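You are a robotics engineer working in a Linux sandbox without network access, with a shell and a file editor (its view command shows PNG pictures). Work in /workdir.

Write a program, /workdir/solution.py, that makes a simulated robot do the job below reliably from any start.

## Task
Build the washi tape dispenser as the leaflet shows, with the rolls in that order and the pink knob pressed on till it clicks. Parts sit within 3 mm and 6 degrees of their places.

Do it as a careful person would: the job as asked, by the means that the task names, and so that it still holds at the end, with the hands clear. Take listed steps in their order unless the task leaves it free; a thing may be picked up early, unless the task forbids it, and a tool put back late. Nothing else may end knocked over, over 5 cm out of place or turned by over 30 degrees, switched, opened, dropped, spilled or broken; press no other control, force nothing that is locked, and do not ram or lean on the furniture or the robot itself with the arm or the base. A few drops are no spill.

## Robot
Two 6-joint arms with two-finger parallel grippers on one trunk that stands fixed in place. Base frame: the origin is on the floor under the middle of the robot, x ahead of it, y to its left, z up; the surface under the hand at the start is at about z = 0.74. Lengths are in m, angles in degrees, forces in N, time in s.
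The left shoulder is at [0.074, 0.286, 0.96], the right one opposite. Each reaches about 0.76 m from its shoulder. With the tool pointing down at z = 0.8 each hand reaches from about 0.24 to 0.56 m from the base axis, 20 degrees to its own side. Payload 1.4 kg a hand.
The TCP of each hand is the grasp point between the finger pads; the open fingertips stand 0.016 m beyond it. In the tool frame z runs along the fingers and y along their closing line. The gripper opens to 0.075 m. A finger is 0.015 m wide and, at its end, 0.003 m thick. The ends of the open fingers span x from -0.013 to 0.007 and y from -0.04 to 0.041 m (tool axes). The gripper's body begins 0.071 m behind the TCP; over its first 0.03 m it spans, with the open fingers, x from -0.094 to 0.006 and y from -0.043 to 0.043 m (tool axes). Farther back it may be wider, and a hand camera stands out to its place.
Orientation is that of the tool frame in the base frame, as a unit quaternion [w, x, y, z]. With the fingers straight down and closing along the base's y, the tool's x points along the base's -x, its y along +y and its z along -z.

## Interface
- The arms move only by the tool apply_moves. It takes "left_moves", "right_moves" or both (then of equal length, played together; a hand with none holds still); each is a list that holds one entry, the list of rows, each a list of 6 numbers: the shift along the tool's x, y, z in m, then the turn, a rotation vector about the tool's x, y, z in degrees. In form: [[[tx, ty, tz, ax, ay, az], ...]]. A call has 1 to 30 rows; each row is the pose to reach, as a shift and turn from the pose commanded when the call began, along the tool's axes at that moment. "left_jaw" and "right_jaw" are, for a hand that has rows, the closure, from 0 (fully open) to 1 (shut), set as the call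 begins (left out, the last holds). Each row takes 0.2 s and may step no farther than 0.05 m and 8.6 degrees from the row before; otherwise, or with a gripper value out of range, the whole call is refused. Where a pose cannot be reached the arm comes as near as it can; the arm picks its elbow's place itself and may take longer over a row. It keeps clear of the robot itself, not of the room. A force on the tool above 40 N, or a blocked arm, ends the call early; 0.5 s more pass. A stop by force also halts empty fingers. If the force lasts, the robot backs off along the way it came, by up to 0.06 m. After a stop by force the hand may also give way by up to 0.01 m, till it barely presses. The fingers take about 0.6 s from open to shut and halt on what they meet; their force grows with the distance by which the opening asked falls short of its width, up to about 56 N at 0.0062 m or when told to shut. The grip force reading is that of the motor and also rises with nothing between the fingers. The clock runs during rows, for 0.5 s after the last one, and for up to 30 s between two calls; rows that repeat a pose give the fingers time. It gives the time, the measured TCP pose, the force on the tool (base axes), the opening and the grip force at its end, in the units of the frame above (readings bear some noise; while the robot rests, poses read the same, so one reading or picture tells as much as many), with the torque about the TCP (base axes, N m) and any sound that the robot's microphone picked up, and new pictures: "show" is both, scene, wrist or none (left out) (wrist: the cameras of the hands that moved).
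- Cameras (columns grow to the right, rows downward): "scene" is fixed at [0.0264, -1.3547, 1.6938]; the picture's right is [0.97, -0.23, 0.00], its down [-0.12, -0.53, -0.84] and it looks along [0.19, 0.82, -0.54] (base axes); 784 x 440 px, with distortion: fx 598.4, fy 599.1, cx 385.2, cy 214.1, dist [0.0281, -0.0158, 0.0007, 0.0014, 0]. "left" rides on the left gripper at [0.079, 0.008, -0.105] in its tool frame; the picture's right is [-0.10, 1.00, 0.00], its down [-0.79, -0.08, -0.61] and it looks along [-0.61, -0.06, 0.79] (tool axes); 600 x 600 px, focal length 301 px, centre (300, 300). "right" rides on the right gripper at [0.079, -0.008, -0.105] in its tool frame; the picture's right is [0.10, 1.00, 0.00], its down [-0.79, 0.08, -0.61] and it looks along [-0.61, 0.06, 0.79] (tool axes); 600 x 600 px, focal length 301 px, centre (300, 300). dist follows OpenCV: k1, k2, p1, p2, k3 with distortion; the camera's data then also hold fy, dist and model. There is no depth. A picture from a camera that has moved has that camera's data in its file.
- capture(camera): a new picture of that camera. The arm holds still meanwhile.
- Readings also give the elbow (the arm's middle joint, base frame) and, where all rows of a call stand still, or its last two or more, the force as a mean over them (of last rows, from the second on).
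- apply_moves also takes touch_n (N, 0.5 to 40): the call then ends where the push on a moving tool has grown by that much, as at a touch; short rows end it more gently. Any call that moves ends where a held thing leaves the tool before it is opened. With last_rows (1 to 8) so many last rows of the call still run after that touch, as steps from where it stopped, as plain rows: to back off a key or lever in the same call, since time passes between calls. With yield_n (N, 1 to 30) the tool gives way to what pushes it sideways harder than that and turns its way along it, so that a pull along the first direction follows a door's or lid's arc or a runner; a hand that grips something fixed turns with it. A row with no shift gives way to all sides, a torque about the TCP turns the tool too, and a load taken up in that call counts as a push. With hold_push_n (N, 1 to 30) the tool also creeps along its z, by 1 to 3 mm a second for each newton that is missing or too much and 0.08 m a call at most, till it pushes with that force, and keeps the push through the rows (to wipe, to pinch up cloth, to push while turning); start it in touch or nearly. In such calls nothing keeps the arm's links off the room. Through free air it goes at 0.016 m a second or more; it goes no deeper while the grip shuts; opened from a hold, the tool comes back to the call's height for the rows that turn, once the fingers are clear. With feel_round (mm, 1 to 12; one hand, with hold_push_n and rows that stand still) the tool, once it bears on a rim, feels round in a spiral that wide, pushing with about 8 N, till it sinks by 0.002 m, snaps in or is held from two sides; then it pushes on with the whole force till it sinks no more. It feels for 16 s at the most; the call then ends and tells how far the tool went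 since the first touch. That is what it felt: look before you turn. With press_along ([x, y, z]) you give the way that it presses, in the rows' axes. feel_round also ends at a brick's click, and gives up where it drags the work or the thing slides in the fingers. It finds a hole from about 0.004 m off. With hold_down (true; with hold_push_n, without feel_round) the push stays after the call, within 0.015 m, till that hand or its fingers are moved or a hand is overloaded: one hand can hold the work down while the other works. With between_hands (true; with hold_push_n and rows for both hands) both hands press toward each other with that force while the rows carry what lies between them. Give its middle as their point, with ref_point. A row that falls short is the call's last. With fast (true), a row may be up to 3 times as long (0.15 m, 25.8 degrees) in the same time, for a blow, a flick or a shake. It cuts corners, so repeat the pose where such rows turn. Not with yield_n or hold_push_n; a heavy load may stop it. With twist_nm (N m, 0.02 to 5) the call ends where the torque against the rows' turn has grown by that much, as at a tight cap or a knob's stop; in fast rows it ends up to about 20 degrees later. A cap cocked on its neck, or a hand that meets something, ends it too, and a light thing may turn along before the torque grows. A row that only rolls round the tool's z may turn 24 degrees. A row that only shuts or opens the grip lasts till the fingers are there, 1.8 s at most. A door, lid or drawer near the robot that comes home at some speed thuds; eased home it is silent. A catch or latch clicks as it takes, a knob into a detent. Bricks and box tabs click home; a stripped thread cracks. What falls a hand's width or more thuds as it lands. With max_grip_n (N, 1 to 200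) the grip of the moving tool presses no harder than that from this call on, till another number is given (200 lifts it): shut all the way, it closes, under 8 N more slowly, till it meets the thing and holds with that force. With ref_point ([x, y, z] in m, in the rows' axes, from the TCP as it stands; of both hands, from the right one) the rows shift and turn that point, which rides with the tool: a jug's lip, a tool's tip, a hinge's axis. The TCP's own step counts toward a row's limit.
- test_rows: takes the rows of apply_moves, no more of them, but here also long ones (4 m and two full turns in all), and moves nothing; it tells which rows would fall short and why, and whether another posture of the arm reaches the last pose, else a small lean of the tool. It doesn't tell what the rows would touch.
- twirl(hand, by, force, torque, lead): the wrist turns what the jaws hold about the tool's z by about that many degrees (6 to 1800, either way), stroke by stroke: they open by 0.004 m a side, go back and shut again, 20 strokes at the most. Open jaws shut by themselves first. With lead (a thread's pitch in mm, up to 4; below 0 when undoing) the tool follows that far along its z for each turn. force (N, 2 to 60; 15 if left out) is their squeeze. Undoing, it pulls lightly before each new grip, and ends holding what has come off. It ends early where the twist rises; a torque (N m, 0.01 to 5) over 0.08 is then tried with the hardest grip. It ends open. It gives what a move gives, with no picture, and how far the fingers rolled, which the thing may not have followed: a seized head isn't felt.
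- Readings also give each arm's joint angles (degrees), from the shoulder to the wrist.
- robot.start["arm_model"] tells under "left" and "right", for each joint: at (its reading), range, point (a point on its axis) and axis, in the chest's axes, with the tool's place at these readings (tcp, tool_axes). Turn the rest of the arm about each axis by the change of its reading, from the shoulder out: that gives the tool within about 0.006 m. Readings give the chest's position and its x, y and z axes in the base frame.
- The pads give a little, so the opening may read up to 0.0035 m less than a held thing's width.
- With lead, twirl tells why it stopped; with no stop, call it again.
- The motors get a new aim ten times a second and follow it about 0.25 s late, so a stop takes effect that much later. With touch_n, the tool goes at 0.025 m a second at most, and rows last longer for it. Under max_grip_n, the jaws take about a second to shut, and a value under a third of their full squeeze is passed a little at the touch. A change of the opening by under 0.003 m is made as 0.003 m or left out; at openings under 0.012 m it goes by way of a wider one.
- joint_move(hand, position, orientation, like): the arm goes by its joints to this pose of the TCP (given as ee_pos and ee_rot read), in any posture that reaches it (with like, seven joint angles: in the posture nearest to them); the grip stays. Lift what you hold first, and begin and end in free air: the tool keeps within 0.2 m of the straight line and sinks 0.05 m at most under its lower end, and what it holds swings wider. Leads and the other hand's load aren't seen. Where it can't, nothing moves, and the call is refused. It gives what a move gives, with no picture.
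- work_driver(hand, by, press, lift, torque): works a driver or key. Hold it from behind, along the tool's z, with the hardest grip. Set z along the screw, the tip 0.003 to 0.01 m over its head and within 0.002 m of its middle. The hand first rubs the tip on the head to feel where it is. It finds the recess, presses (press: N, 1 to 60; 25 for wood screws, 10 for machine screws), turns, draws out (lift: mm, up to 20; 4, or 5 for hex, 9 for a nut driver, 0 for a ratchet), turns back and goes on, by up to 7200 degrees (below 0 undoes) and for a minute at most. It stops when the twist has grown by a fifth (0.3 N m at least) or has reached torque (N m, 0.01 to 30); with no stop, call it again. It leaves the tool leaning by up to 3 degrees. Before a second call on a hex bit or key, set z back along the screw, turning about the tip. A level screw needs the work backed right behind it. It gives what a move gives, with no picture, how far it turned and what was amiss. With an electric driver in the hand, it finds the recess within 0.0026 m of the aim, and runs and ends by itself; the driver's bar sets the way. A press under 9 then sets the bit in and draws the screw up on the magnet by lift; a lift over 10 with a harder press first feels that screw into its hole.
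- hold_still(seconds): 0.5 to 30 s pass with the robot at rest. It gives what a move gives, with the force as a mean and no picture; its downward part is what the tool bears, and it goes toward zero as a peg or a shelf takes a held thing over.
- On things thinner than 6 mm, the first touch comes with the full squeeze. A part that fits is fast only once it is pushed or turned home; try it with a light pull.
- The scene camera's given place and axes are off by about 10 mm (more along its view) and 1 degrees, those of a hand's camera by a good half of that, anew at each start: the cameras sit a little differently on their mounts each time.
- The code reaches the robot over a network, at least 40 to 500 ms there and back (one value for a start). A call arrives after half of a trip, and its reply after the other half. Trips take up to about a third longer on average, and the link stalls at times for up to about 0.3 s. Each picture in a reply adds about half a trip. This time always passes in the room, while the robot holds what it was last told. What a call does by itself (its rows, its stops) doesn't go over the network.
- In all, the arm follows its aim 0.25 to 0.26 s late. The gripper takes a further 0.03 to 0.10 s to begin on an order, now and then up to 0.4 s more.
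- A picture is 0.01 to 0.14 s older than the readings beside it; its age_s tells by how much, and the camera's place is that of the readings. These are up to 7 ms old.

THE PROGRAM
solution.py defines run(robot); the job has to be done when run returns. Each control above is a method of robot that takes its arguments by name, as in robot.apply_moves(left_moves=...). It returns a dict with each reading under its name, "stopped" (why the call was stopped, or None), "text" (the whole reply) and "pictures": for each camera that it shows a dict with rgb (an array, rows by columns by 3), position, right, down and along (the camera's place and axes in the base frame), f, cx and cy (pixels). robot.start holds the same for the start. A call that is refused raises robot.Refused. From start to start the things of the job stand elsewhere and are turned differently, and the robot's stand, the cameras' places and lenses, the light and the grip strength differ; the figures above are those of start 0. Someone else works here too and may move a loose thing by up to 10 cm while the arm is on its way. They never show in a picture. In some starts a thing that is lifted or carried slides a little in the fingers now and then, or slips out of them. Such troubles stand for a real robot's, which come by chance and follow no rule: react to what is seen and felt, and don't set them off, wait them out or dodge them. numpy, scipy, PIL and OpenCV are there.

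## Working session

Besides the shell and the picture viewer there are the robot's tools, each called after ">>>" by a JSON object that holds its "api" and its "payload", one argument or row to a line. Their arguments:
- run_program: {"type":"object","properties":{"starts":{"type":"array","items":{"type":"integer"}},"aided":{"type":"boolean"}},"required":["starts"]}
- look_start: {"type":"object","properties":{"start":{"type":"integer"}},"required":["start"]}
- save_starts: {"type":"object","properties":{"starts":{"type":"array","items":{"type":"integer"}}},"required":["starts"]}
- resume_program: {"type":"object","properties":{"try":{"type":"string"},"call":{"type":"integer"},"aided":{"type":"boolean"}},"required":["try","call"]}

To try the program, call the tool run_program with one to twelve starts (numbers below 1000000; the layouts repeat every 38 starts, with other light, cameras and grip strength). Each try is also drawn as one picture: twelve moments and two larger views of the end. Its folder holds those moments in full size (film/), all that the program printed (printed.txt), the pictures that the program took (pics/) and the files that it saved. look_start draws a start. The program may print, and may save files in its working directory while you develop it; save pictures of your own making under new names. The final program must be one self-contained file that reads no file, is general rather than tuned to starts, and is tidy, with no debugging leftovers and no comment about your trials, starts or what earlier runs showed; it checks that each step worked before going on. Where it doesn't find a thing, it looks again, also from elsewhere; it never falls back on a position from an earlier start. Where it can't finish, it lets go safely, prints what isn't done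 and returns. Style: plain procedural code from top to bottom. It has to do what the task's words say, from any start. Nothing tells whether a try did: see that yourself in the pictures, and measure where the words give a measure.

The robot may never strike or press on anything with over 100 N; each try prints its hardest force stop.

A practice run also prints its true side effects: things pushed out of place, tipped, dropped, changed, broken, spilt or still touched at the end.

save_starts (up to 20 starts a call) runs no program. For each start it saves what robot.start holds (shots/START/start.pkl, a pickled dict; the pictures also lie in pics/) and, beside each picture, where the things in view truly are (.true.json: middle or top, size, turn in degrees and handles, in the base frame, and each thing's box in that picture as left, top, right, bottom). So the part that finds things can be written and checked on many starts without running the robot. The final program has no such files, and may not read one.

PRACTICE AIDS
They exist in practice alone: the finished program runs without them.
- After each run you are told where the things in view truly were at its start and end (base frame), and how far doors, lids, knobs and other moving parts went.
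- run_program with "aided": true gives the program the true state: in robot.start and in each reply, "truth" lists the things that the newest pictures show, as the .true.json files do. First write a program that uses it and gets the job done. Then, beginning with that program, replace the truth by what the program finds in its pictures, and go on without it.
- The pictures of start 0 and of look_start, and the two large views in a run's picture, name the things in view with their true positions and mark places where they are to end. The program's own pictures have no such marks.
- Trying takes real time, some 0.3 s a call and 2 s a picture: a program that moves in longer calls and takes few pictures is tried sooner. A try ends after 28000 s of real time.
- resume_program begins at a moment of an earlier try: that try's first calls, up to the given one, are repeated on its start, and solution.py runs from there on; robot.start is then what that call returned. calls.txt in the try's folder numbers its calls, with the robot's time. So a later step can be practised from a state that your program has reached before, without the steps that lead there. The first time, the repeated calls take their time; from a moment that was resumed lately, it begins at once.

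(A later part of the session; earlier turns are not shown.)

```bash
cd /workdir && ls && wc -l src/*.py && cat src/a_math.py src/b_shapes.py src/c_parts.py
```

```text
__pycache__
ba.py
build.py
cal.py
crop.py
dev.py
e.py
exp
fing.py
fing2.py
geo2.py
geo3.py
geo4.py
kin.py
layouts.pkl
lib.py
mont.py
off.py
old
parts.py
pics
resume.py
runs
shots
show.py
solution.py
src
start0
v
vis.py
  106 src/a_math.py
  129 src/b_shapes.py
   97 src/c_parts.py
  254 src/d_world.py
  217 src/e_vision.py
  198 src/f_survey.py
   92 src/g_plan.py
  159 src/h_hands.py
   41 src/z_debug.py
 1293 total
"""Builds the washi tape dispenser: cheeks, rolls, dowel, knob and tear bar, in the leaflet's order."""
import cv2
import numpy as np
from scipy.optimize import least_squares
from scipy.spatial import ConvexHull
from scipy.spatial.transform import Rotation

MM = 1e-3
DEG = np.pi / 180
HANDS = ("left", "right")
SIDE = {"left": 1, "right": -1}
OTHER = {"left": "right", "right": "left"}


# ---------------------------------------------------------------- poses (4 x 4, also in stacks)

def shift(x=0.0, y=0.0, z=0.0):
    x, y, z = np.broadcast_arrays(x, y, z)
    T = np.tile(np.eye(4), x.shape + (1, 1))
    T[..., :3, 3] = np.stack([x, y, z], -1)
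    return T


def turn(axis, angle):
    i, j = (axis + 1) % 3, (axis + 2) % 3
    T = np.tile(np.eye(4), np.shape(angle) + (1, 1))
    T[..., i, i] = T[..., j, j] = np.cos(angle)
    T[..., j, i] = np.sin(angle)
    T[..., i, j] = -np.sin(angle)
    return T


def rx(degrees):
    return turn(0, np.asarray(degrees) * DEG)


def ry(degrees):
    return turn(1, np.asarray(degrees) * DEG)


def rz(degrees):
    return turn(2, np.asarray(degrees) * DEG)


def inv(T):
    return np.linalg.inv(T)


def pose(x):
    """Pose from a shift and a rotation vector."""
    T = shift(*x[:3])
    T[:3, :3] = Rotation.from_rotvec(x[3:]).as_matrix()
    return T


def unpose(T):
    return np.concatenate([T[..., :3, 3], Rotation.from_matrix(T[..., :3, :3]).as_rotvec()], -1)


def carry(T, points):
    return points @ np.swapaxes(T[..., :3, :3], -1, -2) + T[..., None, :3, 3]


def products(A, B):
    """Every pose of A times every pose of B."""
    return (A.reshape(-1, 1, 4, 4) @ B.reshape(1, -1, 4, 4)).reshape(-1, 4, 4)


def between(A, B, n):
    """n poses on the straight way from A to B, B being the last."""
    x = unpose(inv(A) @ B)
    return np.array([A @ pose(x * k / n) for k in range(1, n + 1)])


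# ---------------------------------------------------------------- arms

UPPER_ARM, FOREARM, ELBOW_BEND = 0.264, 0.25224, 13.76 * DEG
SHOULDER_OUT, WRIST_LINK, TCP_FROM_WRIST = 0.02, 0.074, np.array([0.044, 0, 0.1663])
LOW = np.array([-140, -88, 22, -88, -88, -118]) * DEG
HIGH = np.array([140, 118, 175, 88, 88, 118]) * DEG
DOWN = ry(180)

arms = {}


def links(q):
    """Elbow, forearm's end, wrist and tool for joint angles q, seen from the arm's foot."""
    q = np.moveaxis(q, -1, 0)
    elbow = turn(2, q[0]) @ shift(SHOULDER_OUT) @ turn(1, q[1]) @ shift(z=UPPER_ARM)
    forearm = elbow @ turn(1, q[2] - ELBOW_BEND) @ shift(z=FOREARM)
    wrist = forearm @ turn(1, q[3] + ELBOW_BEND) @ shift(z=WRIST_LINK) @ DOWN
    return elbow, forearm, wrist, wrist @ turn(0, q[4]) @ turn(2, q[5]) @ DOWN @ shift(*TCP_FROM_WRIST)


def angles(T):
    """Joint angles that put the tool at T, seen from the arm's foot."""
    w = T[..., :3, 3] - T[..., :3, :3] @ TCP_FROM_WRIST
    swing = np.arctan2(w[..., 1], w[..., 0])
    R = turn(2, -swing) @ T @ DOWN
    pitch = np.arctan2(R[..., 0, 2], R[..., 2, 2])
    out = np.hypot(w[..., 0], w[..., 1]) - SHOULDER_OUT + WRIST_LINK * np.sin(pitch)
    up = w[..., 2] + WRIST_LINK * np.cos(pitch)
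    bend = np.arccos(np.clip((out**2 + up**2 - UPPER_ARM**2 - FOREARM**2) / (2 * UPPER_ARM * FOREARM), -1, 1))
    lift = np.arctan2(out, up) - np.arctan2(FOREARM * np.sin(bend), UPPER_ARM + FOREARM * np.cos(bend))
    return np.stack([swing, lift, bend + ELBOW_BEND, pitch + np.pi - lift - bend - ELBOW_BEND,
                     np.arcsin(np.clip(-R[..., 1, 2], -1, 1)), np.arctan2(R[..., 1, 0], R[..., 1, 1])], -1)


# ---------------------------------------------------------------- shapes (given in mm, kept in m)

def hull(corners):
    """Convex shape: its faces as A p <= b, and its edges."""
    corners = np.array(corners, float) * MM
    found = ConvexHull(corners)
    planes, lines = found.equations, []
    for i, (triangle, neighbours) in enumerate(zip(found.simplices, found.neighbors)):
        for k, j in enumerate(neighbours):
            if j > i and planes[i, :3] @ planes[j, :3] < 0.999:
                lines.append(corners[np.delete(triangle, k)])
    planes = np.unique(planes.round(7), axis=0)
    middle = corners.mean(0)
    return dict(A=planes[:, :3], b=-planes[:, 3], lines=lines, rims=(), corners=corners,
                middle=middle, radius=np.linalg.norm(corners - middle, axis=1).max())


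def box(xs, ys, zs):
    return hull([(x, y, z) for x in xs for y in ys for z in zs])


def drum(radius, y0, y1, taper=0.0):
    """Cylinder about the y axis; its radius at y0 is less by the taper."""
    rims = np.array([(radius - taper, y0), (radius, y1)])
    shape = hull([(r * np.cos(t), y, r * np.sin(t)) for t in np.arange(24) * 15 * DEG for r, y in rims])
    return dict(shape, lines=[], rims=rims * MM, corners=shape["corners"][np.arange(48) % 4 < 2])


def solid(shape, colour, *holes):
    return dict(shape, colour=np.log(np.array(colour, float)), holes=holes)


def outline(solids, gap, eye=None):
    """Points along all edges and their directions; seen from an eye, the flanks of cylinders too."""
    lines, points, tangents = [], [], []
    for body in solids:
        for shape in (body, *body["holes"]):
            lines += shape["lines"]
            for r, y in shape["rims"]:
                t = np.linspace(0, 2 * np.pi, int(2 * np.pi * r / gap) + 4, endpoint=False)
                points.append(np.c_[r * np.cos(t), 0 * t + y, r * np.sin(t)])
                tangents.append(np.c_[-np.sin(t), 0 * t, np.cos(t)])
            if eye is not None and shape is body and len(body["rims"]) and np.hypot(eye[0], eye[2]) > r:
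                for t in np.arctan2(eye[2], eye[0]) + np.array([1, -1]) * np.arccos(r / np.hypot(eye[0], eye[2])):
                    lines.append(np.array([[r * np.cos(t), y, r * np.sin(t)] for r, y in body["rims"]]))
    for a, b in lines:
        length = np.linalg.norm(b - a)
        n = max(1, int(length / gap))
        points.append(a + np.outer(np.arange(n) + 0.5, b - a) / n)
        tangents.append(np.tile((b - a) / length, (n, 1)))
    return np.vstack(points), np.vstack(tangents)


def skin(solids, gap):
    """Points that stand for some solids in collision checks."""
    return np.vstack([outline(solids, gap)[0]] + [body["corners"] for body in solids])


def outside(shape, points):
    return (points @ shape["A"].T - shape["b"]).max(-1)


def passage(shape, eye, rays, grow=0.0):
    """Where rays enter and leave a convex shape, and by which faces."""
    slope = rays @ shape["A"].T
    slope[abs(slope) < 1e-9] = 1e-9
    t = (shape["b"] + grow - shape["A"] @ eye) / slope
    enter, leave = np.where(slope < 0, t, -np.inf), np.where(slope > 0, t, np.inf)
    return enter.max(1), leave.min(1), enter.argmax(1), leave.argmin(1)


def cast(scene, eye, rays):
    """Depth, log colour and index of what rays meet in a scene, which is a list of (solids, pose)."""
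    depth, owner = np.full(len(rays), np.inf), np.full(len(rays), -1)
    colour = np.tile(np.log(WOOD), (len(rays), 1))
    for index, (solids, T) in enumerate(scene):
        R = T[:3, :3]
        start, ways = R.T @ (eye - T[:3, 3]), rays @ R
        for body in solids:
            to = body["middle"] - start
            i = np.flatnonzero(to @ to - (ways @ to) ** 2 < body["radius"] ** 2)
            if not len(i):
                continue
            t, leave, face, _ = passage(body, start, ways[i])
            normal = body["A"][face]
            for hole in body["holes"]:
                t0, t1, _, face = passage(hole, start, ways[i], 1e-6)
                through = (t0 <= t) & (t < t1)
                t, normal = np.where(through, t1, t), np.where(through[:, None], -hole["A"][face], normal)
            hit = (t > 0) & (t < leave) & (t < depth[i])
            light = np.interp(normal[hit] @ R[2], [-1, 0, 1], [0.35, 0.48, 1]) if body["colour"].max() > 4 else 1
            depth[i[hit]], owner[i[hit]] = t[hit], index
            colour[i[hit]] = body["colour"] + np.log(light)[..., None]
    return depth, colour, owner


# ---------------------------------------------------------------- the hand and the room

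WALNUT, WOOD, SLATE, WHITE, BLACK = (115, 80, 62), (178, 142, 98), (73, 82, 96), (195, 184, 174), (30, 30, 30)
FULL_OPENING = 0.075

FINGER_CUTS = [[(-6.8, 0.1, 16), (4.7, 0.1, 16), (5.3, 2.7, 16), (-6.8, 2.7, 16)],
               [(-29.9, 0.7, -11), (5.0, 0.1, -11), (5.3, 7.5, -11), (-29.9, 5, -11)],
               [(-46.6, 2.1, -29), (5.2, 0.1, -45), (5.5, 21.5, -45), (-46.6, 12, -29)],
               [(-95, 2, -52), (-95, 2, -64), (5.2, 0.1, -64), (5.5, 26, -64), (-95, 22, -64)]]
FINGERS = {s: [solid(hull(np.array(a + b) * [1, s, 1]), BLACK) for a, b in zip(FINGER_CUTS, FINGER_CUTS[1:])]
           for s in (1, -1)}
PALM = [solid(box((-95, 9), (-46, 46), (-101, -63)), BLACK), solid(box((-74, -14), (-30, 30), (-196, -101)), BLACK),
        solid(box((0, 70), (-14, 14), (-112, -92)), BLACK), solid(box((68, 94), (-20, 20), (-126, -100)), BLACK)]
WRIST = [solid(box((-90, 40), (-32, 32), (-32, 105)), BLACK)]
ARM_LINK = [solid(box((-70, 30), (-32, 32), (-270, 30)), WHITE)]
FINGER_SKIN = {s: np.vstack([skin(FINGERS[s][:2], 7 * MM), skin(FINGERS[s][2:], 20 * MM)]) for s in (1, -1)}
PALM_SKIN, WRIST_SKIN, LINK_SKIN = skin(PALM, 20 * MM), skin(WRIST, 35 * MM), skin(ARM_LINK, 50 * MM)

PLATFORM = [solid(box((-100, 150), (-430, 430), (-200, -85)), BLACK)]
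TABLE = [solid(box((-450, 600), (-800, 800), (-100, -10)), WOOD)]
BOARD = [solid(box((-211, 119), (-400, 400), (-10, -4)), SLATE)]
LEAFLET = [solid(hull([(x, y, z) for y in (-500, 500) for x, z in ((140, -6), (320, 270), (400, 270), (400, -6))]), WHITE)]
BOARD_TOP = 0.746


def hand_scene(tool, width):
    return [(FINGERS[s], tool @ shift(y=s * width / 2)) for s in (1, -1)] + [(PALM, tool)]


def hand_skin(width):
    return np.vstack([FINGER_SKIN[s] + [0, s * width / 2, 0] for s in (1, -1)] + [PALM_SKIN])


# ---------------------------------------------------------------- the parts
# Each has its own frame, with the axes that it has in the finished dispenser: x ahead, y left, z up.

ROLL_COLOURS = dict(red=(150, 41, 38), orange=(190, 95, 39), yellow=(186, 152, 44),
                    green=(60, 109, 53), blue=(60, 97, 152), purple=(92, 54, 117))
PINK = (180, 71, 113)
AXLE_X, AXLE_Z, POCKET_PITCH, CHEEK_Y, SLOT_X, FLOOR_Z = 14.1 * MM, 38.4 * MM, 21 * MM, 73 * MM, -33.05 * MM, 3.8 * MM
SPINS = ry(np.arange(0, 360, 15))
UP = (0, 0, 0.035)


def grasp(frame, width, depth, cost, final=True):
    """Tool pose with the fingertips reaching depth past the frame's origin. Only a final grasp suits the part's goal."""
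    return dict(tool=frame @ shift(0.5 * MM, 0, (depth - 16) * MM), width=width * MM, cost=cost, final=final)


def grasps_across(diameter, tip_y, tilts, final=()):
    """Grasps of a drum across its diameter from its -y end; the lowest fingertip corner stays short of tip_y."""
    found = []
    for tilt in tilts:
        corner = 3 * np.cos(tilt * DEG) + 6 * abs(np.sin(tilt * DEG))
        frame = shift(y=(tip_y - corner) * MM) @ rx(-90) @ ry(-tilt)
        found.append(grasp(frame, diameter, 3, abs(tilt - 10) / 60, tilt in final))
    return found


def kind(solids, colour, rests, yaws, **more):
    """All that is known of a kind of part.

    rests, yaws: how it may lie about. stands: how it may be set down for a new grasp. approach: where it comes to
    its goal from. tenon: the axis along its foot, half the foot's length, the foot's z, its depth and its tilt at entry.
    """
    points = skin(solids, 8 * MM)
    inner = np.random.default_rng(0).uniform(points.min(0), points.max(0), (3000, 3))
    within = [np.all([outside(body, inner) < -1.2 * MM] + [outside(hole, inner) > 2 * MM for hole in body["holes"]], 0)
              for body in solids]
    return dict(solids=solids, colour=colour, rests=rests, yaws=yaws, skin=points, inner=inner[np.any(within, 0)][:240],
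                hollow=colour in ROLL_COLOURS.values(), approach=UP, hands=HANDS) | more


BASE = kind(
    [solid(box((-50, 50), (-92, 92), (0, 15.8)), WALNUT, box((-40.4, -25.7), (-65.4, 65.4), (3.8, 15.8)),
           *[box((-1.3, 29.5), (y - 5.35, y + 5.35), (3.8, 15.8)) for y in (-73, 73)])]
    + [solid(box(xs, (-64.8, 64.8), (15.8, 25)), WALNUT) for xs in ((-11.7, -5.7), (33.9, 39.9))]
    + [solid(box((-5.7, 33.9), (y - 2, y + 2), (15.8, 27.3)), WALNUT) for y in range(-63, 64, 21)],
    WALNUT, [shift()], [np.arange(-10, 11, 5)])

CHEEK = kind(
    [solid(box((-26, 26), (-5, 5), (-22.5, 19.5)), WOOD, drum(10.5, -5, 5)),
     solid(box((-15, 15), (-5, 5), (-33.5, -22.5)), WOOD)],
    WOOD, [shift(z=34 * MM), shift(z=5 * MM) @ rx(90)], [np.arange(0, 180, 10), np.arange(0, 360, 15)],
    symmetries=rz([0, 180]), squeeze=45, tenon=(0, 15 * MM, -33.5 * MM, 11 * MM, 9),
    grasps=[grasp(shift(x=-12 * MM * np.sin(t * DEG), z=10 * MM) @ ry(-t) @ DOWN, 10, 8, abs(t - 20) / 60) for t in (-15, 0, 12, 22, 32, 40)]
    + [grasp(shift(y=-2 * s * MM, z=-4 * MM) @ rx(-90 * s) @ rz(90) @ ry(-t), 52, 3 - abs(t) / 12, 1, False)
       for s in (1, -1) for t in (-35, 0, 30, 45, 54)],
    stands=[(shift(z=5 * MM) @ rx(90), range(0, 360, 45)), (shift(z=33.5 * MM), range(0, 180, 30))])

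ROLLS = {name: kind(
    [solid(drum(22.5, -7.5, 7.5), colour, drum(16.1, -7.5, 7.5)), solid(drum(16.1, -7.5, 7.5), WHITE, drum(14.4, -7.5, 7.5))],
    colour, [shift(z=7.5 * MM) @ rx(-90), shift(z=22.5 * MM)], [[0], np.arange(0, 180, 15)],
    symmetries=products(SPINS, rz([0, 180])), squeeze=20, tenon=(0, 0, -22.5 * MM, 11.5 * MM, 0),
    grasps=grasps_across(45, 4.5, (-35, -15, 0, 15, 30, 40, 45, 50, 54)) + [grasp(shift(z=22.5 * MM) @ DOWN, 15, 9, 0)],
    stands=[(shift(z=7.5 * MM) @ rx(-90), [0]), (shift(z=22.5 * MM), range(0, 180, 30))])
    for name, colour in ROLL_COLOURS.items()}

DOWEL = kind(
    [solid(drum(*size), WOOD) for size in ((14.3, 75, 92.5), (9.8, -77, 75), (9.8, -81.3, -77, 2), (4.2, -90.5, -81.3), (4.2, -92.5, -90.5, 0.9))],
    WOOD, [shift(z=21 * MM), shift(z=12 * MM) @ rx(1.5)], [np.arange(0, 360, 4)] * 2,
    symmetries=SPINS, squeeze=56, approach=(0, 0.18, 0), hands=["left"],
    grasps=[grasp(shift(y=y * MM) @ rx(-t) @ rz(-90) @ DOWN, 28.6, 5, abs(t - 33) / 10) for t, y in ((25, 91), (33, 89), (42, 88))],
    stands=[(shift(z=12 * MM) @ rx(1.5), range(0, 360, 45))])

KNOB = kind(
    [solid(drum(14.25, -8.75, 8.75), PINK)],
    PINK, [shift(z=8.75 * MM) @ rx(-90), shift(z=14.25 * MM)], [[0], np.arange(0, 180, 15)],
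    symmetries=SPINS, squeeze=56, approach=(0, -0.03, 0), hands=["right"],
    grasps=grasps_across(28.5, 5, (-35, -15, 0, 15, 30, 40, 45, 50, 54), (40, 45, 50, 54)),
    stands=[(shift(z=8.75 * MM) @ rx(-90), [0])])

BAR = kind(
    [solid(box((-7, 7), (-65, 65), (-14, 14)), WHITE), solid(hull([(x, y, z) for y in (-65, 65) for x, z in ((-2.9, 14), (2.9, 14), (0, 19.5))]), WHITE)],
    WHITE, [shift(z=14 * MM), shift(z=7 * MM) @ ry(90)], [np.arange(0, 180, 5), np.arange(0, 360, 5)],
    symmetries=rz([0, 180]), squeeze=45, tenon=(1, 65 * MM, -14 * MM, 12 * MM, 4),
    grasps=[grasp(shift(y=y * MM, z=9 * MM) @ rx(-t) @ rz(-90) @ DOWN, 14, 5, abs(y) / 50 + abs(t) / 60)
            for y in (-55, -30, 0, 30, 55) for t in (-30, -15, 0, 15, 30, 45)]
    + [grasp(shift(-1 * MM, y * MM, 2.7 * MM) @ ry(90) @ rz(90 * s) @ ry(-t), 33.5, 5, 1, False)
       for y in (-40, 40) for s in (1, -1) for t in (-20, 0, 20, 40)],
    stands=[(shift(z=14 * MM), range(0, 180, 30)), (shift(z=7 * MM) @ ry(90), range(0, 360, 60)), (shift(z=65 * MM) @ rx(90), range(0, 360, 45))])

GOALS = {"left cheek": shift(AXLE_X, CHEEK_Y, AXLE_Z), "right cheek": shift(AXLE_X, -CHEEK_Y, AXLE_Z),
         **{name: shift(AXLE_X, (2.5 - k) * POCKET_PITCH, AXLE_Z) for k, name in enumerate(ROLLS)},
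         "dowel": shift(AXLE_X, 3 * MM, AXLE_Z), "knob": shift(AXLE_X, -87.1 * MM, AXLE_Z), "bar": shift(SLOT_X, 0, 17.8 * MM)}

CHEEK_HOLDER = [solid(box((-30, 30), (-15, 15), (-34.5, -22.5)), (60, 68, 80))]
DOWEL_RESTS = [solid(box((-16, 16), (y - 6, y + 6), (-21, -6)), (50, 56, 66)) for y in (-50, 50)]
```

```bash
cd /workdir && cat src/d_world.py src/e_vision.py
```

```text
# ---------------------------------------------------------------- what is known of the room

things = {}    # name: its kind, what it is on (a hand, the base or None for the table) and its pose there
fixtures = []  # (solids, pose) of all that stays where it is


def tool_at(hand, q):
    """Where the tool truly is at the joint angles q."""
    arm = arms[hand]
    return arm["true_foot"] @ links(q + arm["offsets"])[3]


def angles_for(hand, T):
    arm = arms[hand]
    return angles(inv(arm["true_foot"]) @ T) - arm["offsets"]


def tool(hand):
    return tool_at(hand, arms[hand]["q"])


def leeway(hand, q):
    """Degrees to the nearest joint limit; below zero where the pose is out of reach."""
    stretched = q[..., 2] + arms[hand]["offsets"][2] - LOW[2]
    return np.minimum(np.minimum(q - LOW, HIGH - q).min(-1), stretched) / DEG


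def frame_of(holder):
    return np.eye(4) if holder is None else things["base"]["pose"] if holder == "base" else tool(holder)


def where(name):
    thing = things[name]
    return frame_of(thing["on"]) @ thing["pose"]


def record(name, T, on=None):
    things[name].update(on=on, pose=inv(frame_of(on)) @ T)


def arm_scene(hand, q, width):
    arm = arms[hand]
    elbow, forearm, wrist, T = [arm["true_foot"] @ link for link in links(q + arm["offsets"])]
    return hand_scene(T, width) + [(WRIST, wrist), (ARM_LINK, forearm), (ARM_LINK, elbow)]


def room(*without):
    """The scene without the arms and without the named things."""
    return fixtures + [(thing["kind"]["solids"], where(name)) for name, thing in things.items()
                       if name not in without and thing["pose"] is not None]


def obstacles(hand, *without):
    """All that this arm has to keep clear of."""
    other = arms[OTHER[hand]]
    held = [name for name, thing in things.items() if thing["on"] == hand]
    return room(*without, *held) + arm_scene(OTHER[hand], other["q"], other["width"])


def clearance(points, scene, enough=0.04):
    """How near each set of points (..., n, 3) comes to the scene."""
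    flat = points.reshape(-1, 3)
    gap = np.full(len(flat), enough)
    low, high = flat.min(0), flat.max(0)
    for solids, T in scene:
        for body in solids:
            corners = carry(T, body["corners"])
            a, b = corners.min(0) - enough, corners.max(0) + enough
            if (a < high).all() and (b > low).all():
                i = np.flatnonzero(((flat > a) & (flat < b)).all(1))
                gap[i] = np.minimum(gap[i], outside(body, (flat[i] - T[:3, 3]) @ T[:3, :3]))
    return gap.reshape(points.shape[:-1])


def hand_clearance(tools, width, scene):
    """The hand's least gap to the scene, less an allowance that grows with the distance from the fingertips."""
    points = hand_skin(width)
    allowance = 0.06 * np.hypot(points[:, 0], points[:, 2] - 0.016)
    return (clearance(carry(tools, points), scene) - allowance).min(-1)


def arm_clearance(hand, q, width, scene, load=None):
    """The same for the whole arm at the joint angles q, with the points of what it holds."""
    arm = arms[hand]
    _, forearm, wrist, tools = [arm["true_foot"] @ link for link in links(q + arm["offsets"])]
    points = np.concatenate([carry(wrist, WRIST_SKIN), carry(forearm, LINK_SKIN)], -2)
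    gap = np.minimum(hand_clearance(tools, width, scene), clearance(points, scene).min(-1) - 0.01)
    return gap if load is None else np.minimum(gap, clearance(carry(tools, load), scene).min(-1))


def load_of(hand):
    held = [carry(thing["pose"], thing["kind"]["skin"]) for thing in things.values() if thing["on"] == hand]
    return held[0] if held else None


# ---------------------------------------------------------------- moving

FRICTION = np.array([0.29, 0.40, 0.25, 0.28, 0.22, 0.22]) * DEG  # by so much a joint trails its aim
BACKLASH = np.array([0.12, 0, 0, 0, 0, 0]) * DEG


class Failed(Exception):
    """A step did not work."""


def read_pose(reply, hand):
    w, x, y, z = reply[hand + "_ee_rot"]
    T = shift(*reply[hand + "_ee_pos"])
    T[:3, :3] = Rotation.from_quat([x, y, z, w]).as_matrix()
    return T


def read_camera(picture):
    T = shift(*picture["position"])
    T[:3, :3] = Rotation.from_matrix(np.c_[picture["right"], picture["down"], picture["along"]]).as_matrix()
    return T


def note(reply):
    """Takes in the readings of a reply. A picture's data give the tool's turn with more digits."""
    for hand, arm in arms.items():
        T = read_pose(reply, hand)
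        if hand in reply["pictures"]:
            T[:3, :3] = read_camera(reply["pictures"][hand])[:3, :3] @ arm["given_mount"][:3, :3].T
        arm["motors"] = angles(inv(arm["foot"]) @ T)
        arm["q"] = np.clip(arm["q"], arm["motors"] - BACKLASH, arm["motors"] + BACKLASH)
        arm["width"] = reply[hand + "_gripper_width"]
        arm["force"] = np.array(reply[hand + "_contact_force"])


def take_aim(robot, hand):
    """Commands the arm to be where it is, so that the commanded pose is known."""
    arm = arms[hand]
    T = arm["foot"] @ links(arm["motors"])[3]
    x, y, z, w = Rotation.from_matrix(T[:3, :3]).as_quat().tolist()
    arm["aim"] = arm["motors"]
    try:
        note(robot.joint_move(hand=hand, position=T[:3, 3].tolist(), orientation=[w, x, y, z]))
    except robot.Refused:
        pass


def send(robot, hand, aims, pace=1.0, rest=1, **options):
    """Sends the arm's aim through these joint angles. Returns the last reply."""
    arm = arms[hand]
    way = [arm["aim"]]
    for aim in aims:
        for n in range(1, 200):
            steps = np.linspace(way[-1], aim, n + 1)
            poses = links(steps)[3]
            moves = unpose(inv(poses[:-1]) @ poses[1:]) / ([0.046] * 3 + [8 * DEG] * 3)
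            if max(np.linalg.norm(moves.reshape(-1, 3), axis=1).max(), abs(aim - way[-1]).max() / n / (8 * DEG)) <= pace:
                break
        way += list(steps[1:])
    way = np.array(way[1:] + way[-1:] * rest)
    for first in range(0, len(way), 30):
        part = way[first:first + 30]
        rows = unpose(inv(links(arm["aim"])[3]) @ links(part)[3]) / ([1] * 3 + [DEG] * 3)
        reply = robot.apply_moves(**{hand + "_moves": [rows.tolist()]}, **options)
        arm["aim"] = part[-1]
        note(reply)
        log_reply(hand, reply)
        if reply["stopped"]:
            arm["aim"] = arm["motors"]
            break
    return reply


def follow(robot, hand, path, **options):
    """Moves the joints along a path, aiming ahead by what their friction holds back."""
    arm = arms[hand]
    q, lead, aims = arm["q"], arm["aim"] - arm["q"], []
    for target in path:
        way = np.sign(target - q) * (abs(target - q) > 0.03 * DEG)
        lead = np.clip(np.where(way * lead < FRICTION * abs(way), way * FRICTION, lead), -2 * FRICTION, 2 * FRICTION)
        aims.append(target + lead)
        q = target
    return send(robot, hand, aims, **options)


def slide(robot, hand, T, **options):
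    """Moves the tool in a straight line."""
    start = tool(hand)
    x = unpose(inv(start) @ T)
    path = angles_for(hand, between(start, T, int(np.linalg.norm(x[:3]) / 0.02 + np.linalg.norm(x[3:]) / 0.1) + 1))
    if leeway(hand, path).min() < min(-3, leeway(hand, arms[hand]["q"]) - 1):
        raise Failed("out of reach")
    return follow(robot, hand, path, **options)


def settle(robot, hand, T, within=0.7 * MM, tries=4):
    """Nudges the tool till the readings show it at T."""
    for _ in range(tries):
        if np.linalg.norm((tool(hand) - T)[:3, 3]) < within:
            return
        slide(robot, hand, T)


def set_jaw(robot, hand, width, force=None):
    """Opens the fingers to a width; with a force, shuts them on what is between them."""
    options = {hand + "_jaw": float(np.clip(1 - width / FULL_OPENING, 0, 1)), "max_grip_n": force or 200}
    return send(robot, hand, [arms[hand]["aim"]], rest=5 if force else 1, **options)


def route(hand, goal):
    """Joint angles to pass through on a clear way to the joint angles goal."""
    arm = arms[hand]
    start, scene, load = arm["q"], obstacles(hand), load_of(hand)
    ends = np.array([start, goal])
    end_gaps = arm_clearance(hand, ends, arm["width"], scene, load)
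    tools = tool_at(hand, ends)
    raised = [angles_for(hand, shift(z=up) @ tools) for up in (0.03, 0.07, 0.12)]
    backed = [angles_for(hand, tools @ shift(z=-back)) for back in (0.04, 0.09)]
    ways = [[]] + [[(q[0] + q[1]) / 2] for q in raised] + [list(q) for q in raised + backed]
    ways += [[a[0], b[1]] for a in raised + backed for b in raised + backed if a is not b]
    ways += [[q[0], arm["park"], q[1]] for q in raised + backed]
    best_gap, best = -1, None
    for way in ways:
        stops = np.array([start, *way, goal])
        if way and leeway(hand, stops[1:-1]).min() < 0:
            continue
        q = np.vstack([np.linspace(a, b, int(abs(b - a).max() / (2.5 * DEG)) + 3) for a, b in zip(stops, stops[1:])])
        away = np.linalg.norm(tool_at(hand, q)[:, None, :3, 3] - tools[:, :3, 3], axis=2)
        wanted = np.minimum(0.018, (end_gaps - MM + 0.15 * away).min(1))
        gap = (arm_clearance(hand, q, arm["width"], scene, load) - wanted).min()
        if gap > best_gap:
            best_gap, best = gap, stops[1:]
        if gap >= 0:
            break
    if best_gap < -0.008:
        raise Failed("no clear way")
    return best


def travel(robot, hand, T):
    """Takes the tool to T, clear of all that is known."""
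    goal = angles_for(hand, T)
    if leeway(hand, goal) < -1:
        raise Failed("out of reach")
    reply = follow(robot, hand, route(hand, goal))
    if not reply["stopped"] and abs(arms[hand]["motors"] - goal).max() > DEG:
        reply = send(robot, hand, [arms[hand]["aim"]])
    if reply["stopped"]:
        raise Failed("stopped on the way: " + reply["stopped"])
    if np.linalg.norm((tool(hand) - T)[:3, 3]) > 0.01:
        take_aim(robot, hand)
        raise Failed("the arm fell short")


def park(robot, hand):
    if abs(arms[hand]["q"] - arms[hand]["park"]).max() > 3 * DEG:
        travel(robot, hand, tool_at(hand, arms[hand]["park"]))


# ---------------------------------------------------------------- seeing

def view_from(picture, hand):
    arm = arms[hand]
    image = cv2.GaussianBlur(picture["rgb"].astype(np.float32), (0, 0), 0.6)
    return dict(image=image, f=picture["f"], centre=np.array([picture["cx"], picture["cy"]]) - 0.5, hand=hand,
                q=arm["q"], width=arm["width"], camera=tool(hand) @ arm["mount"])


def snap(robot, hand):
    """A view from the hand's camera, taken with the arm at rest."""
    for _ in range(4):
        before = arms[hand]["motors"]
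        reply = send(robot, hand, [arms[hand]["aim"]], rest=0, show="wrist")
        if abs(arms[hand]["motors"] - before).max() < 0.08 * DEG:
            break
        log("still moving", (arms[hand]["motors"] - before) / DEG)
    return log_view(view_from(reply["pictures"][hand], hand))


def pixels(view, points):
    """Pixels of points given in the camera's frame."""
    return points[..., :2] / np.maximum(points[..., 2:], MM) * view["f"] + view["centre"]


def rays_through(view, uv):
    rays = np.c_[(uv - view["centre"]) / view["f"], np.ones(len(uv))] @ view["camera"][:3, :3].T
    return rays / np.linalg.norm(rays, axis=1, keepdims=True)


def in_picture(view, uv, border=0):
    return ((uv >= border) & (uv <= np.array(view["image"].shape[1::-1]) - 1 - border)).all(-1)


def sample(image, uv):
    uv = np.clip(np.rint(uv), 0, np.array(image.shape[1::-1]) - 1).astype(int)
    return image[uv[..., 1], uv[..., 0]]


def surroundings(view, *without):
    """What else the view shows: the room, the camera's own hand and the other arm."""
    hand = view["hand"]
    other = arms[OTHER[hand]]
    own = hand_scene(tool_at(hand, view["q"]), view["width"])[:2] + [(PALM[:1], tool_at(hand, view["q"]))]
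    return [item for item in room(*without) if item[0] is not LEAFLET] + own + hand_scene(tool(OTHER[hand]), other["width"])


def edges(view, solids, T, others, gap=2 * MM):
    """Points on the edges that should show, their normals in the picture and the step of log colour across them."""
    X, eye = inv(view["camera"]) @ T, view["camera"][:3, 3]
    points, tangents = outline(solids, gap, inv(X)[:3, 3])
    seen = carry(X, points)
    uv = pixels(view, seen)
    along = pixels(view, carry(X, points + 0.1 * MM * tangents)) - uv
    length = np.linalg.norm(along, axis=1)
    keep = (seen[:, 2] > 0.03) & in_picture(view, uv, 4) & (length * seen[:, 2] > 0.02 * MM * view["f"])
    points, seen, uv, normals = points[keep], seen[keep], uv[keep], along[keep, ::-1] * [-1, 1] / length[keep, None]
    scene = [(solids, T)] + others
    keep = cast(scene, eye, rays_through(view, uv))[0] > np.linalg.norm(seen, axis=1) - MM
    points, uv, normals = points[keep], uv[keep], normals[keep]
    beside = uv + np.array([-3, -0.75, 0.75, 3])[:, None, None] * normals
    _, colour, owner = cast(scene, eye, rays_through(view, beside.reshape(-1, 2)))
    steps = np.diff(colour.reshape(4, -1, 3), axis=0)
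    size = np.linalg.norm(steps, axis=2)
    keep = (size[1] > 0.25) & (size[[0, 2]].max(0) < 0.5 * size[1]) & (owner.reshape(4, -1)[1:3] == 0).any(0)
    return points[keep], normals[keep], steps[1, keep]


def edge_hits(view, uv, normals, steps, reach):
    """Along each normal: where the picture has steps of the expected kind, and how strong they are."""
    offsets = np.arange(-reach - 1, reach + 2.0)
    profile = 0
    for aside in (-1.5, 0, 1.5):
        line = (uv + aside * normals[:, ::-1] * [1, -1])[:, None] + offsets[:, None] * normals[:, None]
        profile += cv2.remap(view["image"], line.astype(np.float32), None, cv2.INTER_LINEAR, borderMode=cv2.BORDER_REPLICATE) / 3
    level = cv2.blur(profile, (9, 1), borderType=cv2.BORDER_REPLICATE)[:, 1:-1] if reach > 5 else profile.mean(1, keepdims=True)
    change = (profile[:, 2:] - profile[:, :-2]) / (level + 8)
    wanted = steps - 0.8 * steps.mean(1, keepdims=True)
    wanted /= np.linalg.norm(wanted, axis=1, keepdims=True)
    size = np.linalg.norm(change, axis=2)
    strength = np.sqrt(np.maximum(np.einsum("nlc,nc->nl", change, wanted), 0) * size)
    a, b, c = strength[:, :-2], strength[:, 1:-1], strength[:, 2:]
    peak = (b > a) & (b >= c) & (b > 0.06) & (b > 0.45 * size[:, 1:-1])
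    return (offsets[2:-2] + peak * 0.5 * (a - c) / np.minimum(a - 2 * b + c, -1e-6),
            np.minimum(peak * b / (0.35 * np.linalg.norm(steps, axis=1, keepdims=True)), 1))


def fit(view, solids, expected, others, spread, axes=np.eye(4), reaches=(14, 6, 3), start=None):
    """Moves a model onto its edges in the picture. The spread (mm, degrees) about the expected pose is along the axes.

    Returns the pose and the share of its edges that were found.
    """
    turned = np.kron(np.eye(2), axes[:3, :3].T @ expected[:3, :3])
    prior = turned.T @ np.diag((np.array(spread) * ([MM] * 3 + [DEG] * 3)) ** -2.0) @ turned
    T = expected if start is None else start
    to_camera = inv(view["camera"])
    for reach in reaches:
        points, normals, steps = edges(view, solids, T, others)
        if len(points) < 10:
            return expected, 0.0
        uv = pixels(view, carry(to_camera @ T, points))
        places, strengths = edge_hits(view, uv, normals, steps, reach)
        each = np.arange(len(points))
        for width in np.geomspace(0.7 * reach, max(1, reach / 6), 6):
            X = to_camera @ T
            seen = carry(X, points)
            misses = places - ((pixels(view, seen) - uv) * normals).sum(1, keepdims=True)
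            scores = strengths / (1 + (misses / width) ** 2) ** 2
            best = scores.argmax(1)
            miss, weight = misses[each, best], scores[each, best] / width**2
            pull = np.c_[normals, -(normals * seen[:, :2]).sum(1) / seen[:, 2]] * view["f"] / seen[:, 2:] @ X[:3, :3]
            J = np.c_[pull, np.cross(points, pull)]
            T = T @ pose(np.linalg.solve(J.T @ (J * weight[:, None]) + prior, J.T @ (weight * miss) - prior @ unpose(inv(expected) @ T)))
    good = (abs(miss) < 1.2) & (strengths[each, best] > 0.2)
    log_fit(view, T, points, good)
    return T, float(good.mean())


def best_of(view, solids, T, candidates, others):
    """Among many poses near T, the one whose edges lie best on the picture's."""
    level = np.log(cv2.GaussianBlur(view["image"], (0, 0), 2.4) + 10)
    slopes = np.stack([cv2.Sobel(level, -1, 1, 0), cv2.Sobel(level, -1, 0, 1)], -1).reshape(*level.shape[:2], 6) / 8
    points, normals, steps = edges(view, solids, T, others, 5 * MM)
    if len(points) < 10:
        return T
    wanted = (steps[:, :, None] * normals[:, None]).reshape(-1, 6) / np.linalg.norm(steps, axis=1, keepdims=True)
    scores = [np.clip((sample(slopes, pixels(view, carry(batch, points))) * wanted).sum(2), 0, 0.07).mean(1)
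              for batch in np.array_split(inv(view["camera"]) @ candidates, len(candidates) // 500 + 1)]
    return candidates[np.concatenate(scores).argmax()]


def levels(view):
    """The picture's log colours, with its colour cast taken out by the board's known colour."""
    if "levels" not in view:
        level = np.log(view["image"] + 5)
        uv = np.mgrid[10:600:20, 10:600:20].reshape(2, -1).T
        on_board = abs(cast(surroundings(view), view["camera"][:3, 3], rays_through(view, uv))[1] - np.log(SLATE)).max(1) < 0.01
        if on_board.sum() > 40:
            off = np.median(sample(level, uv[on_board]) - np.log(np.array(SLATE) + 5), 0)
            level -= np.clip(off - off.mean(), -0.1, 0.1).astype(np.float32)
        view["levels"] = level
    return view["levels"]


def likeness(view, colour):
    """For each pixel, from 0 to 1, how well it suits this colour in light or shade."""
    if colour not in view:
        own = np.log(np.array(colour, np.float32) + 5)
        strength = np.linalg.norm(own - own.mean())
        hue = (own - own.mean()) / strength
        difference = levels(view) - own
        brightness = difference.mean(2)
        along, across = difference @ hue, difference @ np.cross(hue, np.ones(3, np.float32) / 3**0.5)
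        tint = (along / max(0.16, 0.42 * strength)) ** 2 + (across / 0.17) ** 2
        darkest = {WHITE: -0.85, WOOD: -1.6}.get(colour, -1.3)
        view[colour] = (brightness > darkest) * (brightness < (0.3 if colour == WALNUT else 0.6)) / (1 + tint**3)
    return view[colour]


def coloured(view, what, T, others):
    """The share of the thing that is in sight, and how well that part has its colour."""
    uv = pixels(view, carry(inv(view["camera"]) @ T, what["inner"][:150]))
    rays = rays_through(view, uv)
    _, colour, owner = cast([(what["solids"], T)] + others, view["camera"][:3, 3], rays)
    tint = colour - np.log(what["colour"])
    seen = in_picture(view, uv) & (owner == 0)
    own = seen & (np.ptp(tint, axis=1) < 0.01)
    if own.sum() < 6:
        return seen.mean(), 0.0
    return seen.mean(), np.average(sample(likeness(view, what["colour"]), uv[own]), weights=np.exp(3 * tint[own, 0]))


def guesses(view, what, rest, yaws, count):
    """Scores and poses, best first, at which the outline of a resting thing would enclose its colour in the picture."""
    match, eye = likeness(view, what["colour"]), view["camera"][:3, 3]
    size = what["inner"].std(0).max()
    stride = 3 if size < 0.04 else 4
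    near = cv2.blur(match, (9, 9)) > 0.2
    if what["hollow"]:
        near = cv2.morphologyEx(near.astype(np.uint8), cv2.MORPH_CLOSE, np.ones((91, 91), np.uint8)) > 0
    uv = np.argwhere(cv2.dilate(near.astype(np.uint8), np.ones((11, 11), np.uint8))[::stride, ::stride])[:, ::-1] * stride
    rays = rays_through(view, uv)
    rays = rays[rays[:, 2] < -0.25]
    spots = eye + rays * ((rest[2, 3] - eye[2]) / rays[:, 2:])
    spots = spots[may_lie(what, spots)]
    spots = spots[::len(spots) // 4000 + 1]
    heights = what["inner"] @ rest[2, :3]
    probes = what["inner"][heights > (np.percentile(heights, 75) if what["hollow"] or what["colour"] == WHITE else -1)][:60]
    around = np.array([np.cos(np.arange(16) * np.pi / 8), np.sin(np.arange(16) * np.pi / 8)])
    corners = np.vstack([body["corners"] for body in what["solids"]])
    to_camera, found, chosen = inv(view["camera"]), [], []
    centres = carry(to_camera, spots)[:, None]
    for turned in rz(yaws) @ rest:
        R = to_camera[:3, :3] @ turned[:3, :3]
        score = sample(match, pixels(view, centres + probes @ R.T)).mean(1)
        likely = np.flatnonzero(score > 0.4)
        rim = pixels(view, centres[likely] + corners @ R.T)
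        ring = np.take_along_axis(rim, (rim @ around).argmax(1)[..., None], 1) + 3.5 * around.T
        score = score[likely] - 0.8 * np.where(in_picture(view, ring), sample(match, ring), 0.5).mean(1)
        found += [(score[k], shift(*(spots[likely[k]] - turned[:3, 3])) @ turned) for k in np.argsort(-score)[:30]]
    for score, T in sorted(found, key=lambda item: -item[0]):
        if score > 0.35 and len(chosen) < count and all(np.linalg.norm((T - U)[:3, 3]) > 2 * size for _, U in chosen):
            chosen.append((score, T))
    return chosen


def may_lie(what, spots):
    """Whether a thing may be at these points: in front of the leaflet, and on the board if it looks like the table."""
    x, y = spots[:, 0], spots[:, 1]
    base = things["base"]["pose"]
    if base is None:
        return (x > 0.3) & (x < 0.72) & (abs(y) < 0.35)
    if what["colour"] == WOOD:
        return outside(BOARD[0], carry(inv(base), spots) * [1, 1, 0]) < 5 * MM
    return (x > 0.15) & (x < base[0, 3] + 0.13) & (abs(y - base[1, 3]) < 0.55)
```

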